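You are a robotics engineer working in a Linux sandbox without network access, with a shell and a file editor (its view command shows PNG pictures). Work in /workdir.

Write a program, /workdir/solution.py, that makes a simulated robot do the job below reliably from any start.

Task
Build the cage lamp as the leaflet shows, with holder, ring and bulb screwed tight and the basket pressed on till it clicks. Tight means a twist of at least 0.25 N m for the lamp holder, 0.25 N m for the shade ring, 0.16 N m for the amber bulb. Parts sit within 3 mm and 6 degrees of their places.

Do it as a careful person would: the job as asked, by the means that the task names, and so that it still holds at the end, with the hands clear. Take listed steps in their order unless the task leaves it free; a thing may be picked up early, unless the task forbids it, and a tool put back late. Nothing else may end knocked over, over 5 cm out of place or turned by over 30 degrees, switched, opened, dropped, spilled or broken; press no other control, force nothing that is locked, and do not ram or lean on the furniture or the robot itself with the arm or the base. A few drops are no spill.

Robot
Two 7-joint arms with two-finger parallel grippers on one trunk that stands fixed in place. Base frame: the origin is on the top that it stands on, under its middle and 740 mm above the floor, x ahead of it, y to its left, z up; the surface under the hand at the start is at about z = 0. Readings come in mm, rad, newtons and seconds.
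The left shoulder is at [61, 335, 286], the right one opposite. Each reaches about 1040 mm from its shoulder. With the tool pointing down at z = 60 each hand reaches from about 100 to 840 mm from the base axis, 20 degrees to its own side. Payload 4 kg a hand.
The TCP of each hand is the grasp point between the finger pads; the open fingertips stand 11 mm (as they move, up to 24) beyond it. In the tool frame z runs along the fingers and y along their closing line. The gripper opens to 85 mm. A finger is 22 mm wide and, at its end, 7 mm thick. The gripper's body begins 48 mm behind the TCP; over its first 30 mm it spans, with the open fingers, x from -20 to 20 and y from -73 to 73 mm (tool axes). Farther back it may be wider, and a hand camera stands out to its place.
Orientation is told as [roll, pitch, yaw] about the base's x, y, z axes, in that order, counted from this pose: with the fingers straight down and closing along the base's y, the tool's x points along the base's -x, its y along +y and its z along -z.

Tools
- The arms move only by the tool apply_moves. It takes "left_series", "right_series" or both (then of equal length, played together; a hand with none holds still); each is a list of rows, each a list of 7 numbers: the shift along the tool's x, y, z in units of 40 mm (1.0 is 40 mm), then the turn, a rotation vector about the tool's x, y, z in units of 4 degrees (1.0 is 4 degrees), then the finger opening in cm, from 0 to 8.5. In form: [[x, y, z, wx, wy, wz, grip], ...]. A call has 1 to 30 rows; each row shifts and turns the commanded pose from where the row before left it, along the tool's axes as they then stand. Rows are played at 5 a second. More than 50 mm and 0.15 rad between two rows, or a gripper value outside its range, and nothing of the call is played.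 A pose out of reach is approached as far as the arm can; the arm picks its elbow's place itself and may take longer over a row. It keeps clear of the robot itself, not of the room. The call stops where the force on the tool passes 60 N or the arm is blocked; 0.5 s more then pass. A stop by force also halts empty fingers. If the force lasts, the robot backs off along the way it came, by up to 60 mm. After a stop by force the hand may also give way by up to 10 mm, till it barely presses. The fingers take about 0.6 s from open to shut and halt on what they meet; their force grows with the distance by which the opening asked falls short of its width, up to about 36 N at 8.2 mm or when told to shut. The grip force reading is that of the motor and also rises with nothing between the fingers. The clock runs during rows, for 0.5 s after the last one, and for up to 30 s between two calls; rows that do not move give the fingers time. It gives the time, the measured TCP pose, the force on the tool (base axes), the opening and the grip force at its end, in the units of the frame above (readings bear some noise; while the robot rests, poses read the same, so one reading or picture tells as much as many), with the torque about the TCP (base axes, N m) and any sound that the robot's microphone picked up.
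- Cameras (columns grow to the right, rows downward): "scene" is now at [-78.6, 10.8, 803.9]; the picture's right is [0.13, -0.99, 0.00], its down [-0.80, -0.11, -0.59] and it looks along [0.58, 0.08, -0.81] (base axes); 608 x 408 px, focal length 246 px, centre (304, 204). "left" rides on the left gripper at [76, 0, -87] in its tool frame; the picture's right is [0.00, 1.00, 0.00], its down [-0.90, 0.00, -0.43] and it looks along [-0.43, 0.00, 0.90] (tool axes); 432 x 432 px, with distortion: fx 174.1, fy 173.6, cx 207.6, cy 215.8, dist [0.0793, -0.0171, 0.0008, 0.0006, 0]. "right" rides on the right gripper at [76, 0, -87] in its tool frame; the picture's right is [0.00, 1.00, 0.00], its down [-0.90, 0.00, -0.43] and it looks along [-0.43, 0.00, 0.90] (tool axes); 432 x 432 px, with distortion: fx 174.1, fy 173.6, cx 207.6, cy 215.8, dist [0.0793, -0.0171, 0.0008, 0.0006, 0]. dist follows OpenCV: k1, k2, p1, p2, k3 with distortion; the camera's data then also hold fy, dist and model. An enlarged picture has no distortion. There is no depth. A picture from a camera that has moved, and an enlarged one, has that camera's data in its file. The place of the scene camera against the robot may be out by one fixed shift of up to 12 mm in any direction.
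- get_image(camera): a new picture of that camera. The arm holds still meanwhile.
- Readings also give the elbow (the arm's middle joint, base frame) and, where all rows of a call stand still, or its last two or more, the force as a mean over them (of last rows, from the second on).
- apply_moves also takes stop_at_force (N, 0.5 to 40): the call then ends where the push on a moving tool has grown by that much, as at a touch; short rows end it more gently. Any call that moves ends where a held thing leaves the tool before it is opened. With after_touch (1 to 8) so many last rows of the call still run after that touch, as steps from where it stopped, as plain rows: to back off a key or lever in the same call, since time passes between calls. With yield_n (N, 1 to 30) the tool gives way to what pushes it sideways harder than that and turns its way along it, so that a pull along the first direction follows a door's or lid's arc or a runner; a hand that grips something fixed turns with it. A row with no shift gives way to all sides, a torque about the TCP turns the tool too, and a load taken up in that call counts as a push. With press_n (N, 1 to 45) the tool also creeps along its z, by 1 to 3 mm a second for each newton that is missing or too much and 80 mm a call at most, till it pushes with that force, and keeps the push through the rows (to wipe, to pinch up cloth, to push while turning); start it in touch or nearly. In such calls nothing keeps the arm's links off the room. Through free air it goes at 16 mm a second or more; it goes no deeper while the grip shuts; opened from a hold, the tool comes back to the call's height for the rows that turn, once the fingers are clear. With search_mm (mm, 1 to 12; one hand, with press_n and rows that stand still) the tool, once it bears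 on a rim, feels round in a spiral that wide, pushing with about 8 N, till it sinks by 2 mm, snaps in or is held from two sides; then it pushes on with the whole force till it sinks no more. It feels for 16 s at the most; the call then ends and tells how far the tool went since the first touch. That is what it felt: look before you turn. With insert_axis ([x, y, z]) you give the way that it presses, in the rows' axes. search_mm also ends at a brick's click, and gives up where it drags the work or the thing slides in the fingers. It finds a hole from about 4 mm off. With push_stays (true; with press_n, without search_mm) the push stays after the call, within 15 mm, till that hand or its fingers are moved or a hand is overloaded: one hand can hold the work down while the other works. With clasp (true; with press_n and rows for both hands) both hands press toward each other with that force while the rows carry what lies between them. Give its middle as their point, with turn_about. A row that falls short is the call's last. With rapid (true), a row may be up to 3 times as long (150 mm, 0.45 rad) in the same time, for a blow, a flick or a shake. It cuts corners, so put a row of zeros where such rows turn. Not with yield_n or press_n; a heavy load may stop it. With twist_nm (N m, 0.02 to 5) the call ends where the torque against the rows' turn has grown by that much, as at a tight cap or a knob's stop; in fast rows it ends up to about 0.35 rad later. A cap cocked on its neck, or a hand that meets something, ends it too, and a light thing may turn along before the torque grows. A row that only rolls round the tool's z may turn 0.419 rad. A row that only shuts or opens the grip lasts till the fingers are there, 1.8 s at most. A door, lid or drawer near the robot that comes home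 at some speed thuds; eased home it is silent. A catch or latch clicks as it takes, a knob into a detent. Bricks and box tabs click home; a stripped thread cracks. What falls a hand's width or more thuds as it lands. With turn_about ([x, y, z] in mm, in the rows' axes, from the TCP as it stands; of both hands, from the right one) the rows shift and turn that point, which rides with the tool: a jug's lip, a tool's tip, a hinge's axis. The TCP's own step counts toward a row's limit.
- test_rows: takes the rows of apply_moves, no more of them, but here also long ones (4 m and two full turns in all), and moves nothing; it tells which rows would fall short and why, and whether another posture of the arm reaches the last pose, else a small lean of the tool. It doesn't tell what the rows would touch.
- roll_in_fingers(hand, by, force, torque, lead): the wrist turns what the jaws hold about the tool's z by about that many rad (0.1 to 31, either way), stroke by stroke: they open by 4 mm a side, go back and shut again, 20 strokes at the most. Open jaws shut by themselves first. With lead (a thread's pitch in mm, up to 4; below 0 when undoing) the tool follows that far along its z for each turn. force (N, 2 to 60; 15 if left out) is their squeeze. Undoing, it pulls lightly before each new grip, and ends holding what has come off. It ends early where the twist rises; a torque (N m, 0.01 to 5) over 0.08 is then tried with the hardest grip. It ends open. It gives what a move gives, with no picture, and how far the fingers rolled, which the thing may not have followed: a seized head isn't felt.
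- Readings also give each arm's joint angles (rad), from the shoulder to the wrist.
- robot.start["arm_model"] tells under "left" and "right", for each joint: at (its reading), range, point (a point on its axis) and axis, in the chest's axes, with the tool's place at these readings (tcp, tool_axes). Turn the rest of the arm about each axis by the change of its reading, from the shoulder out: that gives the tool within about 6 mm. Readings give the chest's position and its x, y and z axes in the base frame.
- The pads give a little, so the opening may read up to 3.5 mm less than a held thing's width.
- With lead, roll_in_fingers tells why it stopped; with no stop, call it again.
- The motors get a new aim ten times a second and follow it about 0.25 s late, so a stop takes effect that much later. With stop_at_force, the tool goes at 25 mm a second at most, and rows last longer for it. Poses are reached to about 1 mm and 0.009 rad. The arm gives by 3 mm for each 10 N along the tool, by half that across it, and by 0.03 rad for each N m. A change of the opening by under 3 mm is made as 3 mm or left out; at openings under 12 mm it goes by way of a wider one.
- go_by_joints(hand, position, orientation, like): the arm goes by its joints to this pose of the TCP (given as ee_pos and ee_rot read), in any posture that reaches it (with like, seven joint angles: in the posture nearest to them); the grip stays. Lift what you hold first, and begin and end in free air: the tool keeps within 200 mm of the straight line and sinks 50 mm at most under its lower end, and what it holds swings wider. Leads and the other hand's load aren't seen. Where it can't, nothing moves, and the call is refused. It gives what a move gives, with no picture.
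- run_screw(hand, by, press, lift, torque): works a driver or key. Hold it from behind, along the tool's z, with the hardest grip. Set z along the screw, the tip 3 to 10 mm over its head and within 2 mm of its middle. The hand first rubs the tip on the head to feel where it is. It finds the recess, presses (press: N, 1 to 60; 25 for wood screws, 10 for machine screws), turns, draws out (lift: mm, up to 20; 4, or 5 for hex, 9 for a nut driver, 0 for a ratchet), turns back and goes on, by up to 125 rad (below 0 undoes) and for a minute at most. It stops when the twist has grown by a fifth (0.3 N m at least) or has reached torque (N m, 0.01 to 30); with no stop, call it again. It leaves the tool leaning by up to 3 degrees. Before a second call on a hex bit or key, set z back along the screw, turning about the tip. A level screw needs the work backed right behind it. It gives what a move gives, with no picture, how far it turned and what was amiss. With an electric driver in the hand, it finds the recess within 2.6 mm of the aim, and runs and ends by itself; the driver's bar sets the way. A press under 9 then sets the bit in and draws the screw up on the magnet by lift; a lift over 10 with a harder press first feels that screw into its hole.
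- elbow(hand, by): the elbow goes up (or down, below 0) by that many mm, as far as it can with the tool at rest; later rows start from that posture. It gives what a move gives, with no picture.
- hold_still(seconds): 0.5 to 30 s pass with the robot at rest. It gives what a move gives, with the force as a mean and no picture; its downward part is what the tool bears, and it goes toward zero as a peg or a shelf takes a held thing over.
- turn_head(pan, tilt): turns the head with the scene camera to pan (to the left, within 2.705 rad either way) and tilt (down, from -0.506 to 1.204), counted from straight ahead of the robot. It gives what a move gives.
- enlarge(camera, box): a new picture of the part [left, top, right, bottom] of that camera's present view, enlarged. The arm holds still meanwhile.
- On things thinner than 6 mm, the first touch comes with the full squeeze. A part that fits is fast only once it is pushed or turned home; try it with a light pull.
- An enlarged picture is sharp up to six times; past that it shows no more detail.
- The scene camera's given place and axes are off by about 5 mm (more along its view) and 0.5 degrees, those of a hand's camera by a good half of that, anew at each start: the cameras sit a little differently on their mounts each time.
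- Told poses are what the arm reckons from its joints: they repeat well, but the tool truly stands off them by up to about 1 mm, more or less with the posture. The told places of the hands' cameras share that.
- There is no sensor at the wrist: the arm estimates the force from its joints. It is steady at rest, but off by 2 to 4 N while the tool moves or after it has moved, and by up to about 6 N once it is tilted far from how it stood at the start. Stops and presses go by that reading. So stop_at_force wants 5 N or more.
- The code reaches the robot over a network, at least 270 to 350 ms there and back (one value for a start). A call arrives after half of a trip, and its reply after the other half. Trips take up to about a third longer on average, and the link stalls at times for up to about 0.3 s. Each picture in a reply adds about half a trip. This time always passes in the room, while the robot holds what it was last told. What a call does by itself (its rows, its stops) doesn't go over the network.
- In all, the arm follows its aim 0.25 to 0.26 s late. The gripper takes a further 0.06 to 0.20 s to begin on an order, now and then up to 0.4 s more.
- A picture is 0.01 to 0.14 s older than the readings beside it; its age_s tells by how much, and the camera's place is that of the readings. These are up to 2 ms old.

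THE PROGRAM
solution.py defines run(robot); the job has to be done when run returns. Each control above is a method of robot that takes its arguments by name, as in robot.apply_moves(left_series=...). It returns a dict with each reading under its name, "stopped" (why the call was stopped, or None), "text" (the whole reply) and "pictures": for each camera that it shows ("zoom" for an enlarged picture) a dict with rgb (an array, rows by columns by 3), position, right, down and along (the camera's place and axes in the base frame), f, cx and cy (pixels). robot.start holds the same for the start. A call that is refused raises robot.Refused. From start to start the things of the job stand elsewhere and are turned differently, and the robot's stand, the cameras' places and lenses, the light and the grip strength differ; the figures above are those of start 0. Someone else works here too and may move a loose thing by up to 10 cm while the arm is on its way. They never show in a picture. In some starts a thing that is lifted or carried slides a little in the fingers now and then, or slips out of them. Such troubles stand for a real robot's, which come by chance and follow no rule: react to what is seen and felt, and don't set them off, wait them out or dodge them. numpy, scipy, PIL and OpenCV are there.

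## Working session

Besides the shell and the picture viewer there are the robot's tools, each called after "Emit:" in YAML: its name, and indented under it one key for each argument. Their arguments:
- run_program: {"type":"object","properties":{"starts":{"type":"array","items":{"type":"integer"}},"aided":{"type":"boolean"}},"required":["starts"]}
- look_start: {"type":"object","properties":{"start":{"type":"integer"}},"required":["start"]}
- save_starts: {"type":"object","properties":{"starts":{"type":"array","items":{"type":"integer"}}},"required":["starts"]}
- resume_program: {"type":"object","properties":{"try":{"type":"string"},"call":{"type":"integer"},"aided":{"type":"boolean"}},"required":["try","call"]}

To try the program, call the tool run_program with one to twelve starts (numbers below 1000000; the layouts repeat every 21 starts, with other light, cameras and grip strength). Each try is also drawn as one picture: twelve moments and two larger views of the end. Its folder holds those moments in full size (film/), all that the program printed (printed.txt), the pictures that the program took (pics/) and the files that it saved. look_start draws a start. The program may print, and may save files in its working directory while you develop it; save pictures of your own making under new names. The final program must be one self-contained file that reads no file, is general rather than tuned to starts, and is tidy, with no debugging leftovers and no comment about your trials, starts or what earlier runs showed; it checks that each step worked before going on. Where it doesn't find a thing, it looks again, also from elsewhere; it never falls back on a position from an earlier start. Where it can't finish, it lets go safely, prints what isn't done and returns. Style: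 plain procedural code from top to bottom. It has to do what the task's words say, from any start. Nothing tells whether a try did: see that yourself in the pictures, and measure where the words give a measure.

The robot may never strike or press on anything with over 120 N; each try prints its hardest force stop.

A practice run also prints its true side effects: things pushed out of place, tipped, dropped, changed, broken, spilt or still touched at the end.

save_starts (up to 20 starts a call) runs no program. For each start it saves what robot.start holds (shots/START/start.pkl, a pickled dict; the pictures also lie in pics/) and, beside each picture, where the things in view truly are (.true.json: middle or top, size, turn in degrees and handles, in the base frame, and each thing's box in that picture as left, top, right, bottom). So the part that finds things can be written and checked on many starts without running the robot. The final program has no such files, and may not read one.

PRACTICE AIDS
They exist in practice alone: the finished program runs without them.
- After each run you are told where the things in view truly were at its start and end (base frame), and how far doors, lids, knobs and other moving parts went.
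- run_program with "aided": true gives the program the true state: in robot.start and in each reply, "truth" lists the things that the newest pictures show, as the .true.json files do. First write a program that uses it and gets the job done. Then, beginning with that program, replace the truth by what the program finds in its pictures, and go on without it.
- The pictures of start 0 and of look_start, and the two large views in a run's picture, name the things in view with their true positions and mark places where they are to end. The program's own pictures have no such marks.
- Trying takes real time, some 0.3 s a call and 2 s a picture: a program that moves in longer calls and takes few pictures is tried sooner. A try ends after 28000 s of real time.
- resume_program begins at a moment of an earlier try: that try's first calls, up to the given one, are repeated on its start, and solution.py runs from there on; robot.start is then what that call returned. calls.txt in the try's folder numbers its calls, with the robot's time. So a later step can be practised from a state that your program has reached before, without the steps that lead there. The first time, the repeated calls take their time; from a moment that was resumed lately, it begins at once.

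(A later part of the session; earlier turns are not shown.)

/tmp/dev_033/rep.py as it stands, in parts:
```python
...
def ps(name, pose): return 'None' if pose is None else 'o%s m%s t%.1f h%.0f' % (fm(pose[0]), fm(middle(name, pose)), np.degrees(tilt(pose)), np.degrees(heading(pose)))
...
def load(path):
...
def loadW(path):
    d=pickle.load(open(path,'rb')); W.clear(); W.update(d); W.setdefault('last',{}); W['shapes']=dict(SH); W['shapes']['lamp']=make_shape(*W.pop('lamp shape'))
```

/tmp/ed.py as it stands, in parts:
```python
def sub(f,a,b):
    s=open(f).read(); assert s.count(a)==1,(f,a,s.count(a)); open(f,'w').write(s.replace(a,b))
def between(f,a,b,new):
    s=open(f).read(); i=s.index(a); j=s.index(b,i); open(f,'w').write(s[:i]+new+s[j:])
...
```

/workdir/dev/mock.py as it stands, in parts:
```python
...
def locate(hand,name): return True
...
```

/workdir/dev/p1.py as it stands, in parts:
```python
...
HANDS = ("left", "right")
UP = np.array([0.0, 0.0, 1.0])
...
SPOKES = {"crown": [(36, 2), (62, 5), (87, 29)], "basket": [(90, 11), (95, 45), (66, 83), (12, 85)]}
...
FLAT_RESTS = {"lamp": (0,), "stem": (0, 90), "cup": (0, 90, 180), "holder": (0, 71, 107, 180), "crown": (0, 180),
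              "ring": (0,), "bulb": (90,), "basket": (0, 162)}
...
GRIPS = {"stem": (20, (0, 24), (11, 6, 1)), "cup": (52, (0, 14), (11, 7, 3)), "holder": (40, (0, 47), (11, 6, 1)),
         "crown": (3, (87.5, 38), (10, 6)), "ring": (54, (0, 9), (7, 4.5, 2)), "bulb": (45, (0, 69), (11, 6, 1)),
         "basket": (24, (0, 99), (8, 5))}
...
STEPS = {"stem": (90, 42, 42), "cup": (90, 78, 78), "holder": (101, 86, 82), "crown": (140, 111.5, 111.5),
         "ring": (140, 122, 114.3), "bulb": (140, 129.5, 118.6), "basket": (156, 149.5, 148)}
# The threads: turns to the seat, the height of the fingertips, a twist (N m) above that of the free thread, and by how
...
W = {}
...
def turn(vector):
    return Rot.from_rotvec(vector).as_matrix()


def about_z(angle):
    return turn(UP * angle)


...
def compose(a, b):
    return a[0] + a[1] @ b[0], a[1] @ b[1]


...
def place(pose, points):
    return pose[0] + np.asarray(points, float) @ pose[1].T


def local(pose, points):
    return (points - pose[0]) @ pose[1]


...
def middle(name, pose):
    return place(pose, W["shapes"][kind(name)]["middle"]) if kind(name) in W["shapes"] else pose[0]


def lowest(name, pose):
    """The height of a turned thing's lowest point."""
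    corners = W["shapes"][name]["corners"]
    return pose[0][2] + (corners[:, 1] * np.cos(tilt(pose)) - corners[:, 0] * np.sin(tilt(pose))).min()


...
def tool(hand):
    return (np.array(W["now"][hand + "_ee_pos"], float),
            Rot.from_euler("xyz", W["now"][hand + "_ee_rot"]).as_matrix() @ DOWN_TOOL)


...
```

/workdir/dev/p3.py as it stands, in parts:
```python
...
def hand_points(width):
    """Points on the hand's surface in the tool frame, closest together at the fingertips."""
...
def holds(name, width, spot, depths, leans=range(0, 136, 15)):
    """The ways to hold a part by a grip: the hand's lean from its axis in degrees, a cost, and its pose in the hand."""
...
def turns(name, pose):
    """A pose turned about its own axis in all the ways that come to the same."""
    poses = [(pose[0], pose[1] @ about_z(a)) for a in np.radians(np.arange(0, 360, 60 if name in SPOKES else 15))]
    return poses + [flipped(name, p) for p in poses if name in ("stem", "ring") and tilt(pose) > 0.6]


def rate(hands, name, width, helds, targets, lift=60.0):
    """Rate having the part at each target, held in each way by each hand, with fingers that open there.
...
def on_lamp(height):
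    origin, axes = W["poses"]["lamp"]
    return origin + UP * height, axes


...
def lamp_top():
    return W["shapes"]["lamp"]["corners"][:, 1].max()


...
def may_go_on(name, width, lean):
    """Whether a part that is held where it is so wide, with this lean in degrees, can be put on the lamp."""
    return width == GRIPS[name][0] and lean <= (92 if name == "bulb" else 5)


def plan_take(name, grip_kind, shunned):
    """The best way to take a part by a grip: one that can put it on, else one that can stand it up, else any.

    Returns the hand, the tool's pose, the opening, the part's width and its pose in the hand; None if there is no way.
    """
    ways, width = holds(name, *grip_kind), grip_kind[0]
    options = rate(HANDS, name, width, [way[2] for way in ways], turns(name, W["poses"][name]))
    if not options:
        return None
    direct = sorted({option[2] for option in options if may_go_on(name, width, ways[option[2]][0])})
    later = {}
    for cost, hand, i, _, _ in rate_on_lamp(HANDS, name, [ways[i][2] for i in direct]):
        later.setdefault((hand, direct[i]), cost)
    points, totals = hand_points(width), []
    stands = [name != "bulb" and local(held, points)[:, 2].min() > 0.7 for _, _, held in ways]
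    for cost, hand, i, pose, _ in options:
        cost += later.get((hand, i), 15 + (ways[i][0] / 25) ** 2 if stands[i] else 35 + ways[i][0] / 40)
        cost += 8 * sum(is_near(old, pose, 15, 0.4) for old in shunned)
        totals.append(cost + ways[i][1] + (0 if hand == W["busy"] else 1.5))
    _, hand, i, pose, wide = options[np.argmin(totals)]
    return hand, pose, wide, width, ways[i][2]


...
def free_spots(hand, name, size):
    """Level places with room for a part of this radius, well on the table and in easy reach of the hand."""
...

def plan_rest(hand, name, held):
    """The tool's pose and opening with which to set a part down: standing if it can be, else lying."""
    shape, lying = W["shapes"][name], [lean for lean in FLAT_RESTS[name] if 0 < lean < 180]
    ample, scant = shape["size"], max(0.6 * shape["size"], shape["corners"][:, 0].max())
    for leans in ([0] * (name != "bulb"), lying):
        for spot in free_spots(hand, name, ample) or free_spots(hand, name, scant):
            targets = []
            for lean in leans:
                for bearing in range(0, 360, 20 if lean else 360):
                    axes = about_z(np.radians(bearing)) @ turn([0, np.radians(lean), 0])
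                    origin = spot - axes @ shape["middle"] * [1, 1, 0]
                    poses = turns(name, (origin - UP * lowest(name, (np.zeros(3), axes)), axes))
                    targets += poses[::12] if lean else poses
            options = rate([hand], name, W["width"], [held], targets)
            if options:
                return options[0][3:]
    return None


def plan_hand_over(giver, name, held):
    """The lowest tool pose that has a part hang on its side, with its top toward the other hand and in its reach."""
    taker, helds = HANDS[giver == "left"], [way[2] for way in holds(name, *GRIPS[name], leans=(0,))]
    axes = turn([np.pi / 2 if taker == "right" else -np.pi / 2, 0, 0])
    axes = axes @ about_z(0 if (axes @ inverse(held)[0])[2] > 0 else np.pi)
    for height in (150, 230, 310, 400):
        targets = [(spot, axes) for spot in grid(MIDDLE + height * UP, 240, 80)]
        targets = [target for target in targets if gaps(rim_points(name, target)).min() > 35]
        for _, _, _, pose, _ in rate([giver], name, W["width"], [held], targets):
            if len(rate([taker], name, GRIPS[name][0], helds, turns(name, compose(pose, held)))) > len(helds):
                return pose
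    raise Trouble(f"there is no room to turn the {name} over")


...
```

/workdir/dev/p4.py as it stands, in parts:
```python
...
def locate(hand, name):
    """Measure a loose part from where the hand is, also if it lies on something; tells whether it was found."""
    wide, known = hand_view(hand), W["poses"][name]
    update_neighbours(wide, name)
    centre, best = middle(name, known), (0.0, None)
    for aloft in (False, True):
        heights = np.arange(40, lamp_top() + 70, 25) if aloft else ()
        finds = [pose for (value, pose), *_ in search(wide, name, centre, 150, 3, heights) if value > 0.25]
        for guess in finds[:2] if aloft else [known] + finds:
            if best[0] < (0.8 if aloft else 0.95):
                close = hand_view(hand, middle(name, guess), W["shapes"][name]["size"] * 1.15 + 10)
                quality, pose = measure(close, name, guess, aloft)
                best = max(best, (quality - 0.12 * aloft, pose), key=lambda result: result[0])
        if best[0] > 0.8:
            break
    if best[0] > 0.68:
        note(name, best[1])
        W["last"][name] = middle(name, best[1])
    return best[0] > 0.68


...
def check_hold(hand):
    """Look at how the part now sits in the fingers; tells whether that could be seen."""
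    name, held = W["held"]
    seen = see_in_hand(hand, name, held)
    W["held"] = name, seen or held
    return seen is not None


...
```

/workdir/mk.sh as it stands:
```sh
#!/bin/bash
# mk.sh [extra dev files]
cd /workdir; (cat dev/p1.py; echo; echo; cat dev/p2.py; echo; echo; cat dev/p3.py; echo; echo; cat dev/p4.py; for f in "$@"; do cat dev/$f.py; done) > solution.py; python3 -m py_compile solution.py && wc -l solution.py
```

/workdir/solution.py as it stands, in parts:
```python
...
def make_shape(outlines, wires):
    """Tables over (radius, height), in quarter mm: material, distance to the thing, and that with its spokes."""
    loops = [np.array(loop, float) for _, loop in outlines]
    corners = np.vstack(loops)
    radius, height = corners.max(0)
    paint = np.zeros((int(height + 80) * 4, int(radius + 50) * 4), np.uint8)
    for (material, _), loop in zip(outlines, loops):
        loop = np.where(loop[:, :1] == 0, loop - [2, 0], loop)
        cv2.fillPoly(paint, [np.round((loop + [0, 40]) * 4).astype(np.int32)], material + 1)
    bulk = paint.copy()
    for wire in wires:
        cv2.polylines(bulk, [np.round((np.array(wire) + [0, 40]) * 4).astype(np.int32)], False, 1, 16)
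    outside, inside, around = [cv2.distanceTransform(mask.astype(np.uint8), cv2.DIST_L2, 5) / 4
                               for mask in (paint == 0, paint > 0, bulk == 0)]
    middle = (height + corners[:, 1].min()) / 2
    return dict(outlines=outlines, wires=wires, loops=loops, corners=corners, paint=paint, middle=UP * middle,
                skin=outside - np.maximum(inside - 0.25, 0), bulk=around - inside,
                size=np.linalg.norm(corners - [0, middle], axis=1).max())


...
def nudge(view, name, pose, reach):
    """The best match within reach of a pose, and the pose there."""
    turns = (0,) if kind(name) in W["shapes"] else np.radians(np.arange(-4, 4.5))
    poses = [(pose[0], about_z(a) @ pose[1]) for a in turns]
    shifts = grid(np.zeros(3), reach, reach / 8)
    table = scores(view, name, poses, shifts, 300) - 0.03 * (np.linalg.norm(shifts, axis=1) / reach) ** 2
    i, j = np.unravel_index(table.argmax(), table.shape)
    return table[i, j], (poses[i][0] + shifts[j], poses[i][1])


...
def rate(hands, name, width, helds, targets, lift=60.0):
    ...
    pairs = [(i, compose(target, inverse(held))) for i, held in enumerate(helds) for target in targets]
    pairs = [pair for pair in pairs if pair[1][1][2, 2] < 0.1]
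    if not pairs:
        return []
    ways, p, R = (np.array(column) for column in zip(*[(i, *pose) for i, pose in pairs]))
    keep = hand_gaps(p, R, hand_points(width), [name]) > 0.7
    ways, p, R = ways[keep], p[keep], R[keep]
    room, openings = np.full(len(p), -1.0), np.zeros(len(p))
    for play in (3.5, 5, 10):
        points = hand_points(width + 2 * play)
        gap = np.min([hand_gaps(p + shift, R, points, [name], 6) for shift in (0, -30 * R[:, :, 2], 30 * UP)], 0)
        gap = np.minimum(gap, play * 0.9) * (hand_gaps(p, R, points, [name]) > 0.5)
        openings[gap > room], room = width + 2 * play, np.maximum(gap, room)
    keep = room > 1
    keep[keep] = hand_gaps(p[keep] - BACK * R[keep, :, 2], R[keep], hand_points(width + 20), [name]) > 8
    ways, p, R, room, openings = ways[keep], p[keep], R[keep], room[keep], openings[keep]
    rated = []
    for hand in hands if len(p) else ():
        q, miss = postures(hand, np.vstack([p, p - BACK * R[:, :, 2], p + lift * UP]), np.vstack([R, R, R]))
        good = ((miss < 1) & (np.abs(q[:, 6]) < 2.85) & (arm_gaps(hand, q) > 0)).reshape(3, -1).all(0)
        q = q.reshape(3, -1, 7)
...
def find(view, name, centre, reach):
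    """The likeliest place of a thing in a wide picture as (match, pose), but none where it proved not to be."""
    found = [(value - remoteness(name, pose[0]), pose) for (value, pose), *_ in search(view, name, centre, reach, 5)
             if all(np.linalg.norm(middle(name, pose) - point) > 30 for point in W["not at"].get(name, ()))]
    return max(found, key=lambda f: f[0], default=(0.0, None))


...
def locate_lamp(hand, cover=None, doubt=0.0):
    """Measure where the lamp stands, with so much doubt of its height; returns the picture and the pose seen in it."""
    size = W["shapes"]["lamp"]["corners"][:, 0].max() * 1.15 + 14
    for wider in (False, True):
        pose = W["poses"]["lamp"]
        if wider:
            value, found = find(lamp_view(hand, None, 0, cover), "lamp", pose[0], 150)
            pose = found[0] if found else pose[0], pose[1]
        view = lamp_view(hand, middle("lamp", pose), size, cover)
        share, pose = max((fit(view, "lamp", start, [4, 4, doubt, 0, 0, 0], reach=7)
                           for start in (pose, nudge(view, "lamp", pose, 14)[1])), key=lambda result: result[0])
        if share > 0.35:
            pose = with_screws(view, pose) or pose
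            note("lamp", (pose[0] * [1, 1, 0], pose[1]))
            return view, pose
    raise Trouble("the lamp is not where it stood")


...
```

View /tmp/m.png

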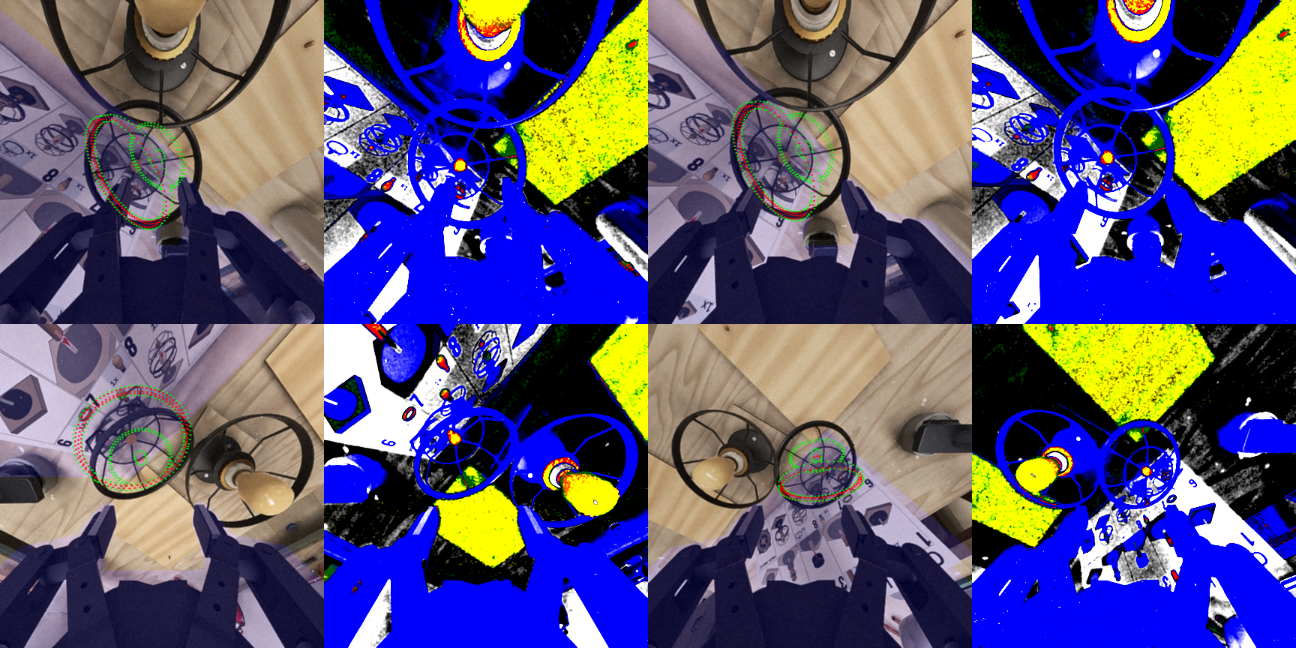

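```bash
cd /workdir; export OMP_NUM_THREADS=1 OPENBLAS_NUM_THREADS=1; cat > /tmp/e5.py <<'EOF'
exec(open('/tmp/ed.py').read())
sub(p1,'"basket": (156, 149.5, 148)','"basket": (156, 151.7, 148)')
sub(p3,'''        name, held = W["held"]
        below = place(tool(hand), held[0]) * [1, 1, 0]
        below[2] = lamp_top() if np.linalg.norm(below - on_lamp(0)[0]) < 70 else 0
        W["held"], W["poses"][name], W["last"][name] = None, (below, np.eye(3)), below
''','''        name, (origin, axes) = W["held"][0], compose(tool(hand), W["held"][1])
        level = lamp_top() if np.linalg.norm((origin - on_lamp(0)[0])[:2]) < 70 else 0
        below = origin + UP * (level - lowest(name, (origin, axes))), axes
        W["held"], W["poses"][name], W["last"][name] = None, below, middle(name, below)
''')
sub(p4,'''    centre, best = middle(name, known), (0.0, None)
''','''    centre, best, doubt = middle(name, known), (0.0, None), 0.05 if name in SPOKES else 0.12
''')
sub(p4,'(quality - 0.12 * aloft, pose)','(quality - doubt * aloft, pose)')
sub(p3,'''def plan_take(name, grip_kind, shunned):''','''def may_stand(name, width, held):
    """Whether a part that is held like this can be stood on the top."""
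    return name != "bulb" and local(held, hand_points(width))[:, 2].min() > 0.7


def plan_take(name, grip_kind, shunned):''')
sub(p3,'''    points, totals = hand_points(width), []
    stands = [name != "bulb" and local(held, points)[:, 2].min() > 0.7 for _, _, held in ways]
''','''    stands, totals = [may_stand(name, width, held) for _, _, held in ways], []
''')
between(p3,'def plan_rest(hand','def plan_hand_over','''def rests_at(name, spot, leans):
    """The poses in which a part rests on a spot with one of these leans."""
    poses = []
    for lean in leans:
        for bearing in range(0, 360, 20 if lean else 360):
            axes = about_z(np.radians(bearing)) @ turn([0, np.radians(lean), 0])
            origin = spot - axes @ W["shapes"][name]["middle"] * [1, 1, 0] - UP * lowest(name, (np.zeros(3), axes))
            poses += turns(name, (origin, axes))[::12 if lean else 1]
    return poses


def plan_rest(hand, name, held):
    """The tool's pose and opening with which to set a part down: standing if it can be, else lying.

    A place is preferred where the part can then be taken in a way that gets it further.
    """
    shape, lying = W["shapes"][name], [lean for lean in FLAT_RESTS[name] if 0 < lean < 180]
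    ample, scant = shape["size"], max(0.6 * shape["size"], shape["corners"][:, 0].max())
    width, ways, possible = GRIPS[name][0], holds(name, *GRIPS[name]), []
    for leans in ([0] * (name != "bulb"), lying):
        better = [way for lean, _, way in ways
                  if may_go_on(name, width, lean) or (leans is lying and may_stand(name, width, way))]
        for size in (ample, scant):
            for spot in free_spots(hand, name, size):
                for *_, pose, wide in rate([hand], name, W["width"], [held], rests_at(name, spot, leans))[:9:3]:
                    possible.append((pose, wide))
                    if rate(HANDS, name, width, better, turns(name, compose(pose, held))):
                        return pose, wide
        if possible:
            return possible[0]
    return None


''')
EOF
python3 /tmp/e5.py; awk 'length>120' dev/p?.py; grep -E "^> set_down|^> take holder" runs/036_start247/log.txt | head -3; cat > /tmp/b2.py <<'EOF'
exec(open('/workdir/dev/rep.py').read())
for c in (186,206):
    loadW('/workdir/runs/036_start247/W%04d.pkl'%c); n,held=W['held']; t0=time.time()
    pose,w=plan_rest('right',n,held); p=compose(pose,held); print(ps(n,p),round(time.time()-t0)); 
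    W['held']=None; W['poses'][n]=p; o=plan_take(n,GRIPS[n],[]); print(o[0],round(np.degrees(np.arccos(-o[4][1][2,2]))))
R=load('/workdir/runs/036_start262/R077_locate.pkl'); print(locate(*R['args']),ps('basket',W['poses']['basket']))
EOF
python3 /tmp/b2.py & (timeout 500 python3 dev/mock.py 16 -16 1 2 19 20 7 > /tmp/m2a.txt 2>&1); wait; grep -v "is built" /tmp/m2a.txt | cut -c1-420
```

```text
> set_down left call 82
> set_down right call 140
> take holder call 169
o[134.6, 52.1, 35.2] m[156.0, 70.0, 26.6] t107.0 h-140 1
left 60
o[134.6, 52.1, 35.2] m[156.0, 70.0, 26.6] t107.0 h-140 1
left 60
True o[295.3, 44.5, 105.9] m[270.3, 70.0, 68.0] t136.7 h-97
16 1 sim 631 cpu 42 bulb:l60(w20,8s) -> [249, 67, 32] t89 stem:r0(w20,8s) cup:r0(w20,4s) holder:l0(w20,7s) crown:r0(w20,1s) ring:r0(w20,3s) bulb:r60(w20,7s) basket:r0(w20,1s)
16 -1 sim 670 cpu 39 stem:r0(w20,7s) cup:r0(w20,4s) holder:r105(w20,6s) -> [284, 74, 44] t107 holder:l45(w20,3s) -> [338, 98, 9] t0 holder:l0(w20,6s) crown:r0(w20,1s) ring:r0(w20,3s) bulb:r60(w20,6s) basket:r0(w20,1s)
1 1 sim 589 cpu 34 stem:l0(w20,7s) cup:r0(w20,5s) holder:r0(w20,7s) crown:r0(w20,1s) ring:l0(w20,3s) bulb:l45(w20,9s) basket:l0(w20,1s)
2 1 sim 606 cpu 35 stem:r0(w20,7s) cup:r0(w20,5s) holder:r45(w20,2s) -> [506, -168, 9] t0 holder:r0(w20,6s) crown:r0(w20,1s) ring:l0(w20,2s) bulb:l45(w20,8s) basket:l0(w20,1s)
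19 1 sim 681 cpu 39 bulb:l90(w20,2s) -> [523, 183, 32] t90 stem:r0(w20,7s) cup:r0(w20,5s) holder:r45(w20,2s) -> [506, -280, 9] t0 holder:r0(w20,6s) crown:r0(w20,1s) ring:l15(w20,3s) -> [394, 42, 0] t0 ring:l0(w20,3s) bulb:l75(w20,3s) basket:l0(w20,1s)
20 1 sim 672 cpu 43 bulb:l90(w20,3s) -> [621, 55, 32] t90 stem:l15(w20,6s) -> [352, -140, 9] t0 stem:l0(w20,6s) cup:l0(w20,5s) holder:l60(w20,2s) -> [338, -140, 9] t0 holder:l0(w20,6s) crown:l0(w20,1s) ring:l0(w20,3s) bulb:l75(w20,4s) basket:l0(w20,1s)
7 1 sim 694 cpu 43 bulb:l60(w7,4s) -> [558, -80, 23] t89 stem:l45(w10,4s) -> [562, 378, 0] t0 stem:l0(w20,6s) cup:l0(w20,5s) holder:r0(w20,6s) crown:r0(w20,1s) ring:r30(w20,2s) -> [338, -112, 9] t0 ring:r0(w20,3s) bulb:r75(w20,5s) basket:l0(w20,1s)
```

```bash
cd /workdir; export OMP_NUM_THREADS=1 OPENBLAS_NUM_THREADS=1; (timeout 330 python3 dev/mock2.py 76 17 26 13 200 202 204 > /tmp/m2a.txt 2>&1 &) ; timeout 330 python3 dev/mock2.py 66 32 11 21 201 203 205 >/tmp/m2b.txt 2>&1; sleep 3; cat /tmp/m2a.txt /tmp/m2b.txt | uniq -c | cut -c1-300; ./mk.sh; python3 - <<'EOF'
import ast,builtins,re
src=open('/workdir/solution.py').read(); t=ast.parse(src)
defs={n.name for n in t.body if isinstance(n,(ast.FunctionDef,ast.ClassDef))}|{x.id for n in t.body if isinstance(n,ast.Assign) for tg in n.targets for x in ast.walk(tg) if isinstance(x,ast.Name)}
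print('unused',[d for d in defs if len(re.findall(r'\b%s\b'%d,src))<2])
known=defs|set(dir(builtins))|{'np','cv2','Rot','least_squares'}
for f in t.body:
    if isinstance(f,ast.FunctionDef):
        st={x.id for x in ast.walk(f) if isinstance(x,ast.Name) and isinstance(x.ctx,ast.Store)}|{a.arg for x in ast.walk(f) if isinstance(x,ast.arguments) for a in x.args+[y for y in (x.vararg,x.kwarg) if y]}|{x.name for x in ast.walk(f) if isinstance(x,(ast.ExceptHandler,ast.FunctionDef))}
        ld={x.id for x in ast.walk(f) if isinstance(x,ast.Name) and isinstance(x.ctx,ast.Load)}
        if ld-st-known: print(f.name,'undefined',ld-st-known)
        if st-ld-{'_',f.name}: print(f.name,'unused',st-ld-{'_',f.name})
        if (st-{f.name})&defs: print(f.name,'shadows',(st-{f.name})&defs)
EOF
```

```text
      1 The lamp is built.
      1 76 sim 639 cpu 44 stem:l15(w20,7s) -> [380, -14, 0] t0 stem:l0(w20,6s) cup:r0(w20,5s) holder:l30(w20,6s) -> [380, -28, 0] t0 holder:l0(w20,5s) crown:l0(w20,1s) ring:l0(w20,3s) bulb:l60(w20,6s) basket:l0(w20,1s)
      1 The lamp is built.
      1 17 sim 723 cpu 51 stem:l30(w20,10s) -> [576, 140, 0] t0 stem:l0(w20,8s) cup:r15(w20,2s) -> [618, 56, 0] t0 cup:r0(w20,6s) holder:r135(w20,3s) -> [597, 74, 35] t107 holder:r75(w20,3s) -> [478, 126, 0] t0 holder:r0(w20,6s) crown:r0(w20,1s) ring:l0(w20,3s) bulb:l75(w20,3s) basket:l0(w20,1s)
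      1 The lamp is built.
      1 26 sim 655 cpu 39 stem:r0(w20,8s) cup:r0(w20,3s) holder:r0(w20,6s) crown:r0(w20,1s) ring:r30(w20,4s) -> [366, -154, 9] t0 ring:r0(w20,3s) bulb:r105(w20,2s) -> [313, -111, 32] t90 bulb:r60(w20,7s) basket:l0(w20,1s)
      1 The lamp is built.
      1 13 sim 673 cpu 44 stem:r45(w20,4s) -> [590, -210, 9] t0 stem:r0(w20,7s) cup:r0(w20,5s) holder:r105(w20,2s) -> [569, -228, 44] t107 holder:l75(w20,3s) -> [646, 84, 0] t0 holder:l0(w20,7s) crown:l0(w20,1s) ring:l0(w20,4s) bulb:l75(w20,4s) basket:l0(w20,1s)
      1 The lamp is built.
      1 200 sim 572 cpu 28 stem:r0(w20,6s) cup:r0(w20,4s) holder:r0(w20,6s) crown:r0(w20,1s) ring:l0(w20,3s) bulb:l75(w20,4s) basket:l0(w20,1s)
      1 The lamp is built.
      1 202 sim 650 cpu 40 stem:r45(w20,4s) -> [338, -322, 0] t0 stem:r0(w20,7s) cup:r0(w20,5s) holder:r0(w20,6s) crown:r0(w20,1s) ring:r0(w7,2s) bulb:r75(w10,4s) -> [544, -312, 32] t90 bulb:r75(w20,5s) basket:l0(w20,1s)
      1 The lamp is built.
      1 204 sim 563 cpu 31 stem:r0(w20,6s) cup:r0(w20,4s) holder:r0(w20,7s) crown:r0(w20,1s) ring:r0(w20,3s) bulb:r60(w20,7s) basket:r0(w20,1s)
      1 The lamp is built.
      1 66 sim 654 cpu 40 holder:r75(w20,2s) -> [380, 14, 0] t0 stem:r45(w20,10s) -> [394, -112, 0] t0 stem:r0(w20,7s) cup:r0(w20,5s) holder:r0(w20,6s) crown:r0(w20,1s) ring:l0(w20,2s) bulb:l60(w10,6s) basket:l0(w20,1s)
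      1 The lamp is built.
      1 32 sim 645 cpu 31 stem:r0(w20,7s) cup:r0(w20,3s) holder:r105(w20,2s) -> [373, -88, 35] t106 holder:l60(w7,2s) -> [604, -42, 0] t0 holder:l0(w20,6s) crown:l0(w20,1s) ring:l0(w20,3s) bulb:l90(w20,2s) basket:l0(w20,1s)
      1 The lamp is built.
      1 11 sim 625 cpu 40 stem:r105(w20,2s) -> [565, -298, 19] t90 stem:r45(w20,4s) -> [562, -280, 9] t0 stem:r0(w20,6s) cup:r0(w20,5s) holder:r0(w20,6s) crown:r0(w20,1s) ring:l0(w20,3s) bulb:l45(w20,7s) basket:l0(w20,1s)
      1 The lamp is built.
      1 21 sim 652 cpu 35 stem:l90(w20,2s) -> [590, 166, 10] t89 stem:l45(w20,4s) -> [576, 154, 0] t0 stem:l0(w20,7s) cup:r0(w20,3s) holder:r0(w20,6s) crown:r0(w20,1s) ring:l0(w20,3s) bulb:l75(w20,3s) basket:l0(w20,1s)
      1 The lamp is built.
      1 201 sim 752 cpu 46 stem:l45(w20,4s) -> [128, -140, 0] t0 stem:l0(w20,6s) cup:l0(w20,4s) holder:l30(w20,6s) -> [142, -112, 0] t0 holder:l0(w20,6s) crown:l0(w20,1s) ring:l15(w20,2s) -> [520, 168, 0] t0 ring:l0(w20,3s) bulb:l135(w20,2s) -> [341, -97, 32] t90 bulb:l75(w20,5s) basket:l15(w20,1s) 
      1 The lamp is built.
      1 203 sim 608 cpu 37 stem:r0(w20,7s) cup:r0(w20,5s) holder:r60(w20,5s) -> [548, -266, 9] t0 holder:r0(w20,7s) crown:r0(w20,1s) ring:l0(w20,3s) bulb:l45(w20,7s) basket:l0(w20,1s)
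      1 The lamp is built.
      1 205 sim 664 cpu 53 stem:r15(w20,8s) -> [562, -336, 0] t0 stem:r0(w20,7s) cup:r15(w20,4s) -> [562, -336, 0] t0 cup:r0(w20,5s) holder:r15(w20,6s) -> [646, -98, 9] t0 holder:r0(w20,7s) crown:r0(w20,1s) ring:l0(w20,3s) bulb:l60(w20,7s) basket:l0(w20,1s)
1824 solution.py
unused ['run']
make_shape shadows {'middle'}
nudge shadows {'turns'}
rate shadows {'play'}
swing unused {None}
locate_lamp unused {'value'}
calibrate unused {None}
put_on unused {None}
```

```bash
cd /workdir; python3 - <<'EOF'
exec(open('/tmp/ed.py').read())
sub(p1,'    middle = (height + corners','    halfway = (height + corners')
sub(p1,'middle=UP * middle,','middle=UP * halfway,')
sub(p1,'corners - [0, middle]','corners - [0, halfway]')
sub(p2,'    turns = (0,) if kind','    angles = (0,) if kind')
sub(p2,'about_z(a) @ pose[1]) for a in turns]','about_z(a) @ pose[1]) for a in angles]')
sub(p3,'for play in (3.5, 5, 10):','for slack in (3.5, 5, 10):')
sub(p3,'hand_points(width + 2 * play)','hand_points(width + 2 * slack)')
sub(p3,'np.minimum(gap, play * 0.9)','np.minimum(gap, slack * 0.9)')
sub(p3,'= width + 2 * play, np','= width + 2 * slack, np')
sub(p4,'            value, found = find(lamp_view','            _, found = find(lamp_view')
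EOF
./mk.sh; awk 'length>120' solution.py; OMP_NUM_THREADS=1 timeout 200 python3 dev/mock.py 3 | cut -c1-200; OMP_NUM_THREADS=1 python3 /tmp/b2.py | tail -1; cp solution.py /tmp/final_037
```

```text
1824 solution.py
The lamp is built.
3 1 sim 604 cpu 45 bulb:l45(w20,9s) -> [586, 270, 32] t89 stem:r0(w20,7s) cup:r0(w20,5s) holder:r0(w20,7s) crown:r0(w20,1s) ring:l0(w20,3s) bulb:l60(w20,8s) basket:l0(w20,1s)
True o[295.3, 44.5, 105.9] m[270.3, 70.0, 68.0] t136.7 h-97
```

Emit:
run_program:
  starts: [264,265,266,267,268,269,270,271,272,273,274,275]
  aided: false

```text
start 264: the program ran to its end; ended at 1072 s after 536 calls; force stops 0; side effects: none; picture: runs/037_start264/film.png
truly, at the start (base frame, mm): lamp base middle [538.0, 1.0, 45.0], turned 43.0 degrees; brass stem middle [489.0, -152.0, 27.0], turned -85.0 degrees; holder cup middle [428.0, -244.0, 21.0], turned 45.0 degrees; cage crown middle [301.0, -131.0, 30.0], turned 45.0 degrees; lamp holder middle [352.0, -281.0, 38.0], turned -59.0 degrees; shade ring middle [730.0, 34.0, 16.0], turned 35.0 degrees; amber bulb middle [918.0, 147.0, 22.0], turned -144.0 degrees; cage basket middle [734.0, 312.0, 61.0], turned 171.0 degrees; cage lamp leaflet middle [259.0, 204.0, 133.0], turned 52.0 degrees; lamp stem board middle [339.0, -170.0, 11.0], turned 45.0 degrees; lamp bulb board middle [715.0, 211.0, 14.0], turned 40.0 degrees
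truly, at the end (base frame, mm): lamp base middle [540.0, 2.0, 45.0], turned 42.0 degrees; brass stem middle [540.0, 3.0, 60.0], turned -74.0 degrees; holder cup middle [540.0, 3.0, 89.0], turned 100.0 degrees; cage crown middle [541.0, 1.0, 133.0], turned 40.0 degrees; lamp holder middle [540.0, 2.0, 111.0], turned 0.0 degrees; shade ring middle [540.0, 2.0, 121.0], turned 9.0 degrees; amber bulb middle [540.0, 2.0, 168.0], turned 61.0 degrees; cage basket middle [541.0, 1.0, 200.0], turned 101.0 degrees; cage lamp leaflet middle [259.0, 204.0, 133.0], turned 52.0 degrees
Trying again, as the ring slipped out of the fingers.
The lamp is built.

start 265: the program ran to its end; ended at 1146 s after 571 calls; force stops 0; side effects: none; picture: runs/037_start265/film.png
truly, at the start (base frame, mm): lamp base middle [506.0, 15.0, 45.0], turned 84.0 degrees; brass stem middle [429.0, -80.0, 10.0], turned 177.0 degrees; holder cup middle [670.0, -131.0, 21.0], turned -8.0 degrees; cage crown middle [447.0, -225.0, 30.0], turned 85.0 degrees; lamp holder middle [638.0, -317.0, 38.0], turned -177.0 degrees; shade ring middle [654.0, 197.0, 16.0], turned -75.0 degrees; amber bulb middle [648.0, 337.0, 32.0], turned -172.0 degrees; cage basket middle [457.0, 244.0, 61.0], turned 91.0 degrees; lamp bulb board middle [508.0, 285.0, 14.0], turned 97.0 degrees; lamp stem board middle [502.0, -230.0, 11.0], turned 85.0 degrees; cage lamp leaflet middle [203.0, 31.0, 133.0], turned 91.0 degrees
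truly, at the end (base frame, mm): lamp base middle [507.0, 16.0, 45.0], turned 84.0 degrees; brass stem middle [508.0, 16.0, 60.0], turned 127.0 degrees; holder cup middle [507.0, 17.0, 89.0], turned 0.0 degrees; cage crown middle [508.0, 16.0, 133.0], turned 84.0 degrees; lamp holder middle [507.0, 16.0, 111.0], turned 174.0 degrees; shade ring middle [507.0, 16.0, 121.0], turned -129.0 degrees; amber bulb middle [507.0, 16.0, 168.0], turned 100.0 degrees; cage basket middle [508.0, 16.0, 200.0], turned 22.0 degrees
Trying again, as the fingers did not close on the stem as they should.
Trying again, as the fingers did not close on the stem as they should.
Trying again, as the holder slipped out of the fingers.
The lamp is built.

start 266: the program ran to its end; ended at 1084 s after 539 calls; force stops 0; side effects: none; picture: runs/037_start266/film.png
truly, at the start (base frame, mm): lamp base middle [529.0, 29.0, 45.0], turned 85.0 degrees; brass stem middle [633.0, -201.0, 27.0], turned -154.0 degrees; holder cup middle [413.0, -128.0, 18.0], turned -125.0 degrees; cage crown middle [473.0, -310.0, 30.0], turned -34.0 degrees; lamp holder middle [667.0, -296.0, 38.0], turned -65.0 degrees; shade ring middle [619.0, 186.0, 16.0], turned 156.0 degrees; amber bulb middle [673.0, 278.0, 32.0], turned 58.0 degrees; cage basket middle [491.0, 380.0, 61.0], turned -167.0 degrees; lamp bulb board middle [527.0, 308.0, 14.0], turned 85.0 degrees; cage lamp leaflet middle [200.0, 59.0, 133.0], turned 93.0 degrees; lamp stem board middle [516.0, -245.0, 11.0], turned 97.0 degrees
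truly, at the end (base frame, mm): lamp base middle [529.0, 33.0, 45.0], turned 82.0 degrees; brass stem middle [528.0, 32.0, 60.0], turned -118.0 degrees; holder cup middle [529.0, 33.0, 89.0], turned -173.0 degrees; cage crown middle [528.0, 34.0, 133.0], turned -33.0 degrees; lamp holder middle [529.0, 33.0, 111.0], turned -82.0 degrees; shade ring middle [529.0, 33.0, 121.0], turned 136.0 degrees; amber bulb middle [529.0, 33.0, 168.0], turned 120.0 degrees; cage basket middle [528.0, 34.0, 200.0], turned 147.0 degrees
Trying again, as the basket slipped out of the fingers.
The lamp is built.

start 267: the program ran to its end; ended at 918 s after 482 calls; force stops 0; side effects: none; picture: runs/037_start267/film.png
truly, at the start (base frame, mm): lamp base middle [506.0, -57.0, 45.0], turned -10.0 degrees; brass stem middle [629.0, -276.0, 27.0], turned -96.0 degrees; holder cup middle [426.0, -203.0, 19.0], turned -125.0 degrees; cage crown middle [441.0, -407.0, 30.0], turned -156.0 degrees; lamp holder middle [612.0, -445.0, 38.0], turned -23.0 degrees; shade ring middle [490.0, 135.0, 16.0], turned 73.0 degrees; amber bulb middle [678.0, 212.0, 32.0], turned -19.0 degrees; cage basket middle [490.0, 314.0, 61.0], turned 1.0 degrees; lamp stem board middle [510.0, -328.0, 11.0], turned 90.0 degrees; lamp bulb board middle [520.0, 202.0, 14.0], turned 88.0 degrees; cage lamp leaflet middle [188.0, -21.0, 133.0], turned 88.0 degrees
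truly, at the end (base frame, mm): lamp base middle [507.0, -55.0, 45.0], turned -10.0 degrees; brass stem middle [507.0, -56.0, 60.0], turned -48.0 degrees; holder cup middle [507.0, -55.0, 89.0], turned -165.0 degrees; cage crown middle [506.0, -54.0, 133.0], turned -129.0 degrees; lamp holder middle [507.0, -55.0, 111.0], turned 33.0 degrees; shade ring middle [507.0, -55.0, 121.0], turned 36.0 degrees; amber bulb middle [507.0, -55.0, 168.0], turned -35.0 degrees; cage basket middle [506.0, -54.0, 200.0], turned -68.0 degrees
The lamp is built.

start 268: the program ran to its end; ended at 1068 s after 538 calls; force stops 0; side effects: none; picture: runs/037_start268/film.png
truly, at the start (base frame, mm): lamp base middle [491.0, -9.0, 45.0], turned 34.0 degrees; brass stem middle [701.0, -27.0, 27.0], turned 31.0 degrees; holder cup middle [731.0, -122.0, 21.0], turned -150.0 degrees; cage crown middle [651.0, -237.0, 30.0], turned 141.0 degrees; lamp holder middle [921.0, -156.0, 27.0], turned 58.0 degrees; shade ring middle [466.0, 186.0, 16.0], turned 130.0 degrees; amber bulb middle [435.0, 267.0, 32.0], turned -71.0 degrees; cage basket middle [239.0, 263.0, 61.0], turned -37.0 degrees; cage lamp leaflet middle [279.0, -225.0, 133.0], turned 129.0 degrees; lamp bulb board middle [325.0, 185.0, 14.0], turned 131.0 degrees; lamp stem board middle [686.0, -194.0, 11.0], turned 141.0 degrees
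truly, at the end (base frame, mm): lamp base middle [491.0, -8.0, 45.0], turned 34.0 degrees; brass stem middle [492.0, -8.0, 60.0], turned 94.0 degrees; holder cup middle [492.0, -9.0, 89.0], turned -88.0 degrees; cage crown middle [492.0, -9.0, 133.0], turned 153.0 degrees; lamp holder middle [491.0, -8.0, 111.0], turned 46.0 degrees; shade ring middle [491.0, -8.0, 121.0], turned 118.0 degrees; amber bulb middle [491.0, -8.0, 168.0], turned -71.0 degrees; cage basket middle [492.0, -9.0, 200.0], turned -85.0 degrees; pipe bender lever middle [118.0, -839.0, 379.0], turned to -0.0 degrees (shut 0.0, open 80.0); cage lamp leaflet middle [279.0, -225.0, 133.0], turned 129.0 degrees
truly, parts that move: pipe bender lever turns from 0 (shut) to 80 (open) degrees: -0 at the start, -0 to -0 on the way, -0 at the end
The lamp is built.

start 269: the program ran to its end; ended at 1097 s after 535 calls; force stops 0; side effects: none; picture: runs/037_start269/film.png
truly, at the start (base frame, mm): lamp base middle [441.0, -34.0, 45.0], turned 147.0 degrees; brass stem middle [708.0, 20.0, 10.0], turned 151.0 degrees; holder cup middle [640.0, -66.0, 21.0], turned -117.0 degrees; cage crown middle [663.0, -234.0, 30.0], turned 150.0 degrees; lamp holder middle [862.0, -190.0, 29.0], turned 5.0 degrees; shade ring middle [373.0, 293.0, 16.0], turned 49.0 degrees; amber bulb middle [559.0, 135.0, 23.0], turned 123.0 degrees; cage basket middle [245.0, 164.0, 61.0], turned 138.0 degrees; cage lamp leaflet middle [282.0, -210.0, 133.0], turned 133.0 degrees; lamp bulb board middle [286.0, 234.0, 14.0], turned 130.0 degrees; lamp stem board middle [690.0, -186.0, 11.0], turned 150.0 degrees
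truly, at the end (base frame, mm): lamp base middle [442.0, -34.0, 45.0], turned 147.0 degrees; holder cup middle [442.0, -33.0, 89.0], turned -124.0 degrees; cage crown middle [443.0, -33.0, 133.0], turned -152.0 degrees; lamp holder middle [442.0, -34.0, 111.0], turned -28.0 degrees; shade ring middle [442.0, -34.0, 121.0], turned -34.0 degrees; amber bulb middle [442.0, -34.0, 168.0], turned 48.0 degrees; cage basket middle [443.0, -33.0, 200.0], turned 88.0 degrees; pipe bender lever middle [82.0, -804.0, 379.0], turned to -0.0 degrees (shut 0.0, open 80.0); cage lamp leaflet middle [282.0, -210.0, 133.0], turned 133.0 degrees
truly, parts that move: pipe bender lever turns from 0 (shut) to 80 (open) degrees: -0 at the start, -0 to -0 on the way, -0 at the end
Trying again, as the stem slipped out of the fingers.
The lamp is built.

start 270: the program ran to its end; ended at 949 s after 490 calls; force stops 0; side effects: none; picture: runs/037_start270/film.png
truly, at the start (base frame, mm): lamp base middle [508.0, -11.0, 45.0], turned 0.0 degrees; brass stem middle [653.0, -261.0, 27.0], turned -62.0 degrees; holder cup middle [614.0, -365.0, 21.0], turned 91.0 degrees; cage crown middle [473.0, -415.0, 30.0], turned 84.0 degrees; lamp holder middle [640.0, -460.0, 38.0], turned 140.0 degrees; shade ring middle [612.0, 124.0, 16.0], turned -140.0 degrees; amber bulb middle [528.0, 143.0, 32.0], turned 88.0 degrees; cage basket middle [460.0, 279.0, 61.0], turned -178.0 degrees; lamp stem board middle [500.0, -378.0, 11.0], turned 91.0 degrees; cage lamp leaflet middle [201.0, 38.0, 133.0], turned 84.0 degrees; lamp bulb board middle [523.0, 227.0, 14.0], turned 92.0 degrees
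truly, at the end (base frame, mm): lamp base middle [508.0, -11.0, 45.0], turned -1.0 degrees; brass stem middle [508.0, -11.0, 60.0], turned -49.0 degrees; holder cup middle [508.0, -11.0, 89.0], turned 148.0 degrees; cage crown middle [509.0, -9.0, 133.0], turned 119.0 degrees; lamp holder middle [508.0, -11.0, 111.0], turned 139.0 degrees; shade ring middle [508.0, -11.0, 121.0], turned -167.0 degrees; amber bulb middle [508.0, -11.0, 168.0], turned 166.0 degrees; cage basket middle [509.0, -9.0, 200.0], turned 119.0 degrees
The lamp is built.

start 271: the program ran to its end; ended at 1192 s after 572 calls; force stops 0; side effects: none; picture: runs/037_start271/film.png
truly, at the start (base frame, mm): lamp base middle [529.0, -73.0, 45.0], turned 69.0 degrees; brass stem middle [654.0, -269.0, 27.0], turned 141.0 degrees; holder cup middle [649.0, -334.0, 21.0], turned 86.0 degrees; cage crown middle [453.0, -455.0, 30.0], turned -171.0 degrees; lamp holder middle [639.0, -198.0, 27.0], turned 140.0 degrees; shade ring middle [677.0, 140.0, 13.0], turned -111.0 degrees; amber bulb middle [614.0, 300.0, 32.0], turned -133.0 degrees; cage basket middle [437.0, 293.0, 61.0], turned -1.0 degrees; lamp bulb board middle [511.0, 202.0, 14.0], turned 85.0 degrees; lamp stem board middle [498.0, -357.0, 11.0], turned 88.0 degrees; cage lamp leaflet middle [189.0, 1.0, 133.0], turned 89.0 degrees
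truly, at the end (base frame, mm): lamp base middle [528.0, -74.0, 45.0], turned 69.0 degrees; brass stem middle [528.0, -74.0, 60.0], turned 164.0 degrees; holder cup middle [527.0, -75.0, 89.0], turned 136.0 degrees; cage crown middle [528.0, -74.0, 133.0], turned -112.0 degrees; lamp holder middle [528.0, -74.0, 111.0], turned -79.0 degrees; shade ring middle [528.0, -74.0, 121.0], turned -108.0 degrees; amber bulb middle [528.0, -74.0, 168.0], turned -160.0 degrees; cage basket middle [528.0, -74.0, 200.0], turned -53.0 degrees
Trying again, as the holder slipped out of the fingers.
Trying again, as the holder slipped out of the fingers.
Trying again, as the holder slipped out of the fingers.
The lamp is built.

start 272: the program ran to its end; ended at 966 s after 496 calls; force stops 0; side effects: none; picture: runs/037_start272/film.png
truly, at the start (base frame, mm): lamp base middle [398.0, 32.0, 45.0], turned 135.0 degrees; brass stem middle [378.0, -87.0, 19.0], turned 145.0 degrees; holder cup middle [357.0, -244.0, 21.0], turned 45.0 degrees; cage crown middle [188.0, -158.0, 30.0], turned -133.0 degrees; lamp holder middle [212.0, -380.0, 26.0], turned -43.0 degrees; shade ring middle [503.0, 167.0, 16.0], turned -71.0 degrees; amber bulb middle [619.0, 2.0, 23.0], turned -35.0 degrees; cage basket middle [658.0, 293.0, 61.0], turned 58.0 degrees; lamp stem board middle [269.0, -170.0, 11.0], turned 45.0 degrees; cage lamp leaflet middle [292.0, 283.0, 133.0], turned 50.0 degrees; lamp bulb board middle [634.0, 189.0, 14.0], turned 43.0 degrees
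truly, at the end (base frame, mm): lamp base middle [397.0, 35.0, 45.0], turned 134.0 degrees; brass stem middle [398.0, 36.0, 60.0], turned 118.0 degrees; holder cup middle [398.0, 36.0, 89.0], turned 99.0 degrees; cage crown middle [397.0, 35.0, 133.0], turned -167.0 degrees; lamp holder middle [397.0, 35.0, 111.0], turned -132.0 degrees; shade ring middle [397.0, 35.0, 121.0], turned -57.0 degrees; amber bulb middle [397.0, 35.0, 168.0], turned -88.0 degrees; cage basket middle [397.0, 35.0, 200.0], turned 13.0 degrees; cage lamp leaflet middle [292.0, 283.0, 133.0], turned 50.0 degrees
The lamp is built.

start 273: the program ran to its end; ended at 1070 s after 541 calls; force stops 0; side effects: none; picture: runs/037_start273/film.png
truly, at the start (base frame, mm): lamp base middle [460.0, 22.0, 45.0], turned -64.0 degrees; brass stem middle [647.0, -128.0, 27.0], turned 69.0 degrees; holder cup middle [630.0, -211.0, 21.0], turned 99.0 degrees; cage crown middle [461.0, -259.0, 30.0], turned 84.0 degrees; lamp holder middle [644.0, -328.0, 38.0], turned 93.0 degrees; shade ring middle [635.0, 251.0, 16.0], turned 116.0 degrees; amber bulb middle [622.0, 317.0, 32.0], turned -95.0 degrees; cage basket middle [450.0, 303.0, 61.0], turned -32.0 degrees; lamp stem board middle [498.0, -242.0, 11.0], turned 93.0 degrees; cage lamp leaflet middle [188.0, 27.0, 133.0], turned 93.0 degrees; lamp bulb board middle [512.0, 330.0, 14.0], turned 89.0 degrees
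truly, at the end (base frame, mm): lamp base middle [409.0, 65.0, 45.0], turned -66.0 degrees; brass stem middle [410.0, 65.0, 60.0], turned 118.0 degrees; holder cup middle [409.0, 66.0, 89.0], turned 52.0 degrees; cage crown middle [410.0, 64.0, 133.0], turned 115.0 degrees; lamp holder middle [409.0, 65.0, 111.0], turned 149.0 degrees; shade ring middle [409.0, 65.0, 121.0], turned 55.0 degrees; amber bulb middle [409.0, 65.0, 168.0], turned -36.0 degrees; cage basket middle [410.0, 64.0, 200.0], turned -65.0 degrees
Trying again, as the right hand does not reach that far.
Trying again, as the basket slipped out of the fingers.
The lamp is built.

start 274: the program ran to its end; ended at 954 s after 485 calls; force stops 0; side effects: none; picture: runs/037_start274/film.png
truly, at the start (base frame, mm): lamp base middle [538.0, 14.0, 45.0], turned -20.0 degrees; brass stem middle [515.0, -123.0, 27.0], turned -49.0 degrees; holder cup middle [601.0, -215.0, 21.0], turned 105.0 degrees; cage crown middle [440.0, -265.0, 30.0], turned -163.0 degrees; lamp holder middle [575.0, -391.0, 27.0], turned 159.0 degrees; shade ring middle [569.0, 209.0, 16.0], turned -103.0 degrees; amber bulb middle [596.0, 344.0, 29.0], turned -165.0 degrees; cage basket middle [431.0, 319.0, 61.0], turned 89.0 degrees; lamp stem board middle [510.0, -230.0, 11.0], turned 90.0 degrees; cage lamp leaflet middle [190.0, 3.0, 133.0], turned 91.0 degrees; lamp bulb board middle [486.0, 318.0, 14.0], turned 89.0 degrees
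truly, at the end (base frame, mm): lamp base middle [539.0, 15.0, 45.0], turned -21.0 degrees; brass stem middle [539.0, 16.0, 60.0], turned -56.0 degrees; holder cup middle [539.0, 16.0, 89.0], turned 142.0 degrees; cage crown middle [539.0, 17.0, 133.0], turned -143.0 degrees; lamp holder middle [539.0, 15.0, 111.0], turned -176.0 degrees; shade ring middle [539.0, 15.0, 121.0], turned -117.0 degrees; amber bulb middle [539.0, 15.0, 168.0], turned 63.0 degrees; cage basket middle [539.0, 17.0, 200.0], turned 37.0 degrees
The lamp is built.

start 275: the program ran to its end; ended at 971 s after 498 calls; force stops 0; side effects: none; picture: runs/037_start275/film.png
truly, at the start (base frame, mm): lamp base middle [473.0, 7.0, 45.0], turned 76.0 degrees; brass stem middle [597.0, -123.0, 27.0], turned 58.0 degrees; holder cup middle [625.0, -220.0, 21.0], turned 90.0 degrees; cage crown middle [461.0, -329.0, 30.0], turned -1.0 degrees; lamp holder middle [652.0, -411.0, 27.0], turned 158.0 degrees; shade ring middle [664.0, 376.0, 12.0], turned 171.0 degrees; amber bulb middle [608.0, 289.0, 32.0], turned -6.0 degrees; cage basket middle [423.0, 381.0, 60.0], turned 167.0 degrees; lamp stem board middle [510.0, -230.0, 11.0], turned 90.0 degrees; lamp bulb board middle [491.0, 281.0, 14.0], turned 82.0 degrees; cage lamp leaflet middle [197.0, 16.0, 133.0], turned 88.0 degrees
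truly, at the end (base frame, mm): lamp base middle [474.0, 5.0, 45.0], turned 76.0 degrees; brass stem middle [474.0, 5.0, 60.0], turned 73.0 degrees; holder cup middle [474.0, 5.0, 89.0], turned 103.0 degrees; cage crown middle [475.0, 5.0, 133.0], turned 76.0 degrees; lamp holder middle [474.0, 5.0, 111.0], turned -101.0 degrees; shade ring middle [474.0, 5.0, 121.0], turned 77.0 degrees; amber bulb middle [474.0, 5.0, 168.0], turned 22.0 degrees; cage basket middle [475.0, 5.0, 200.0], turned 77.0 degrees
The lamp is built.
```

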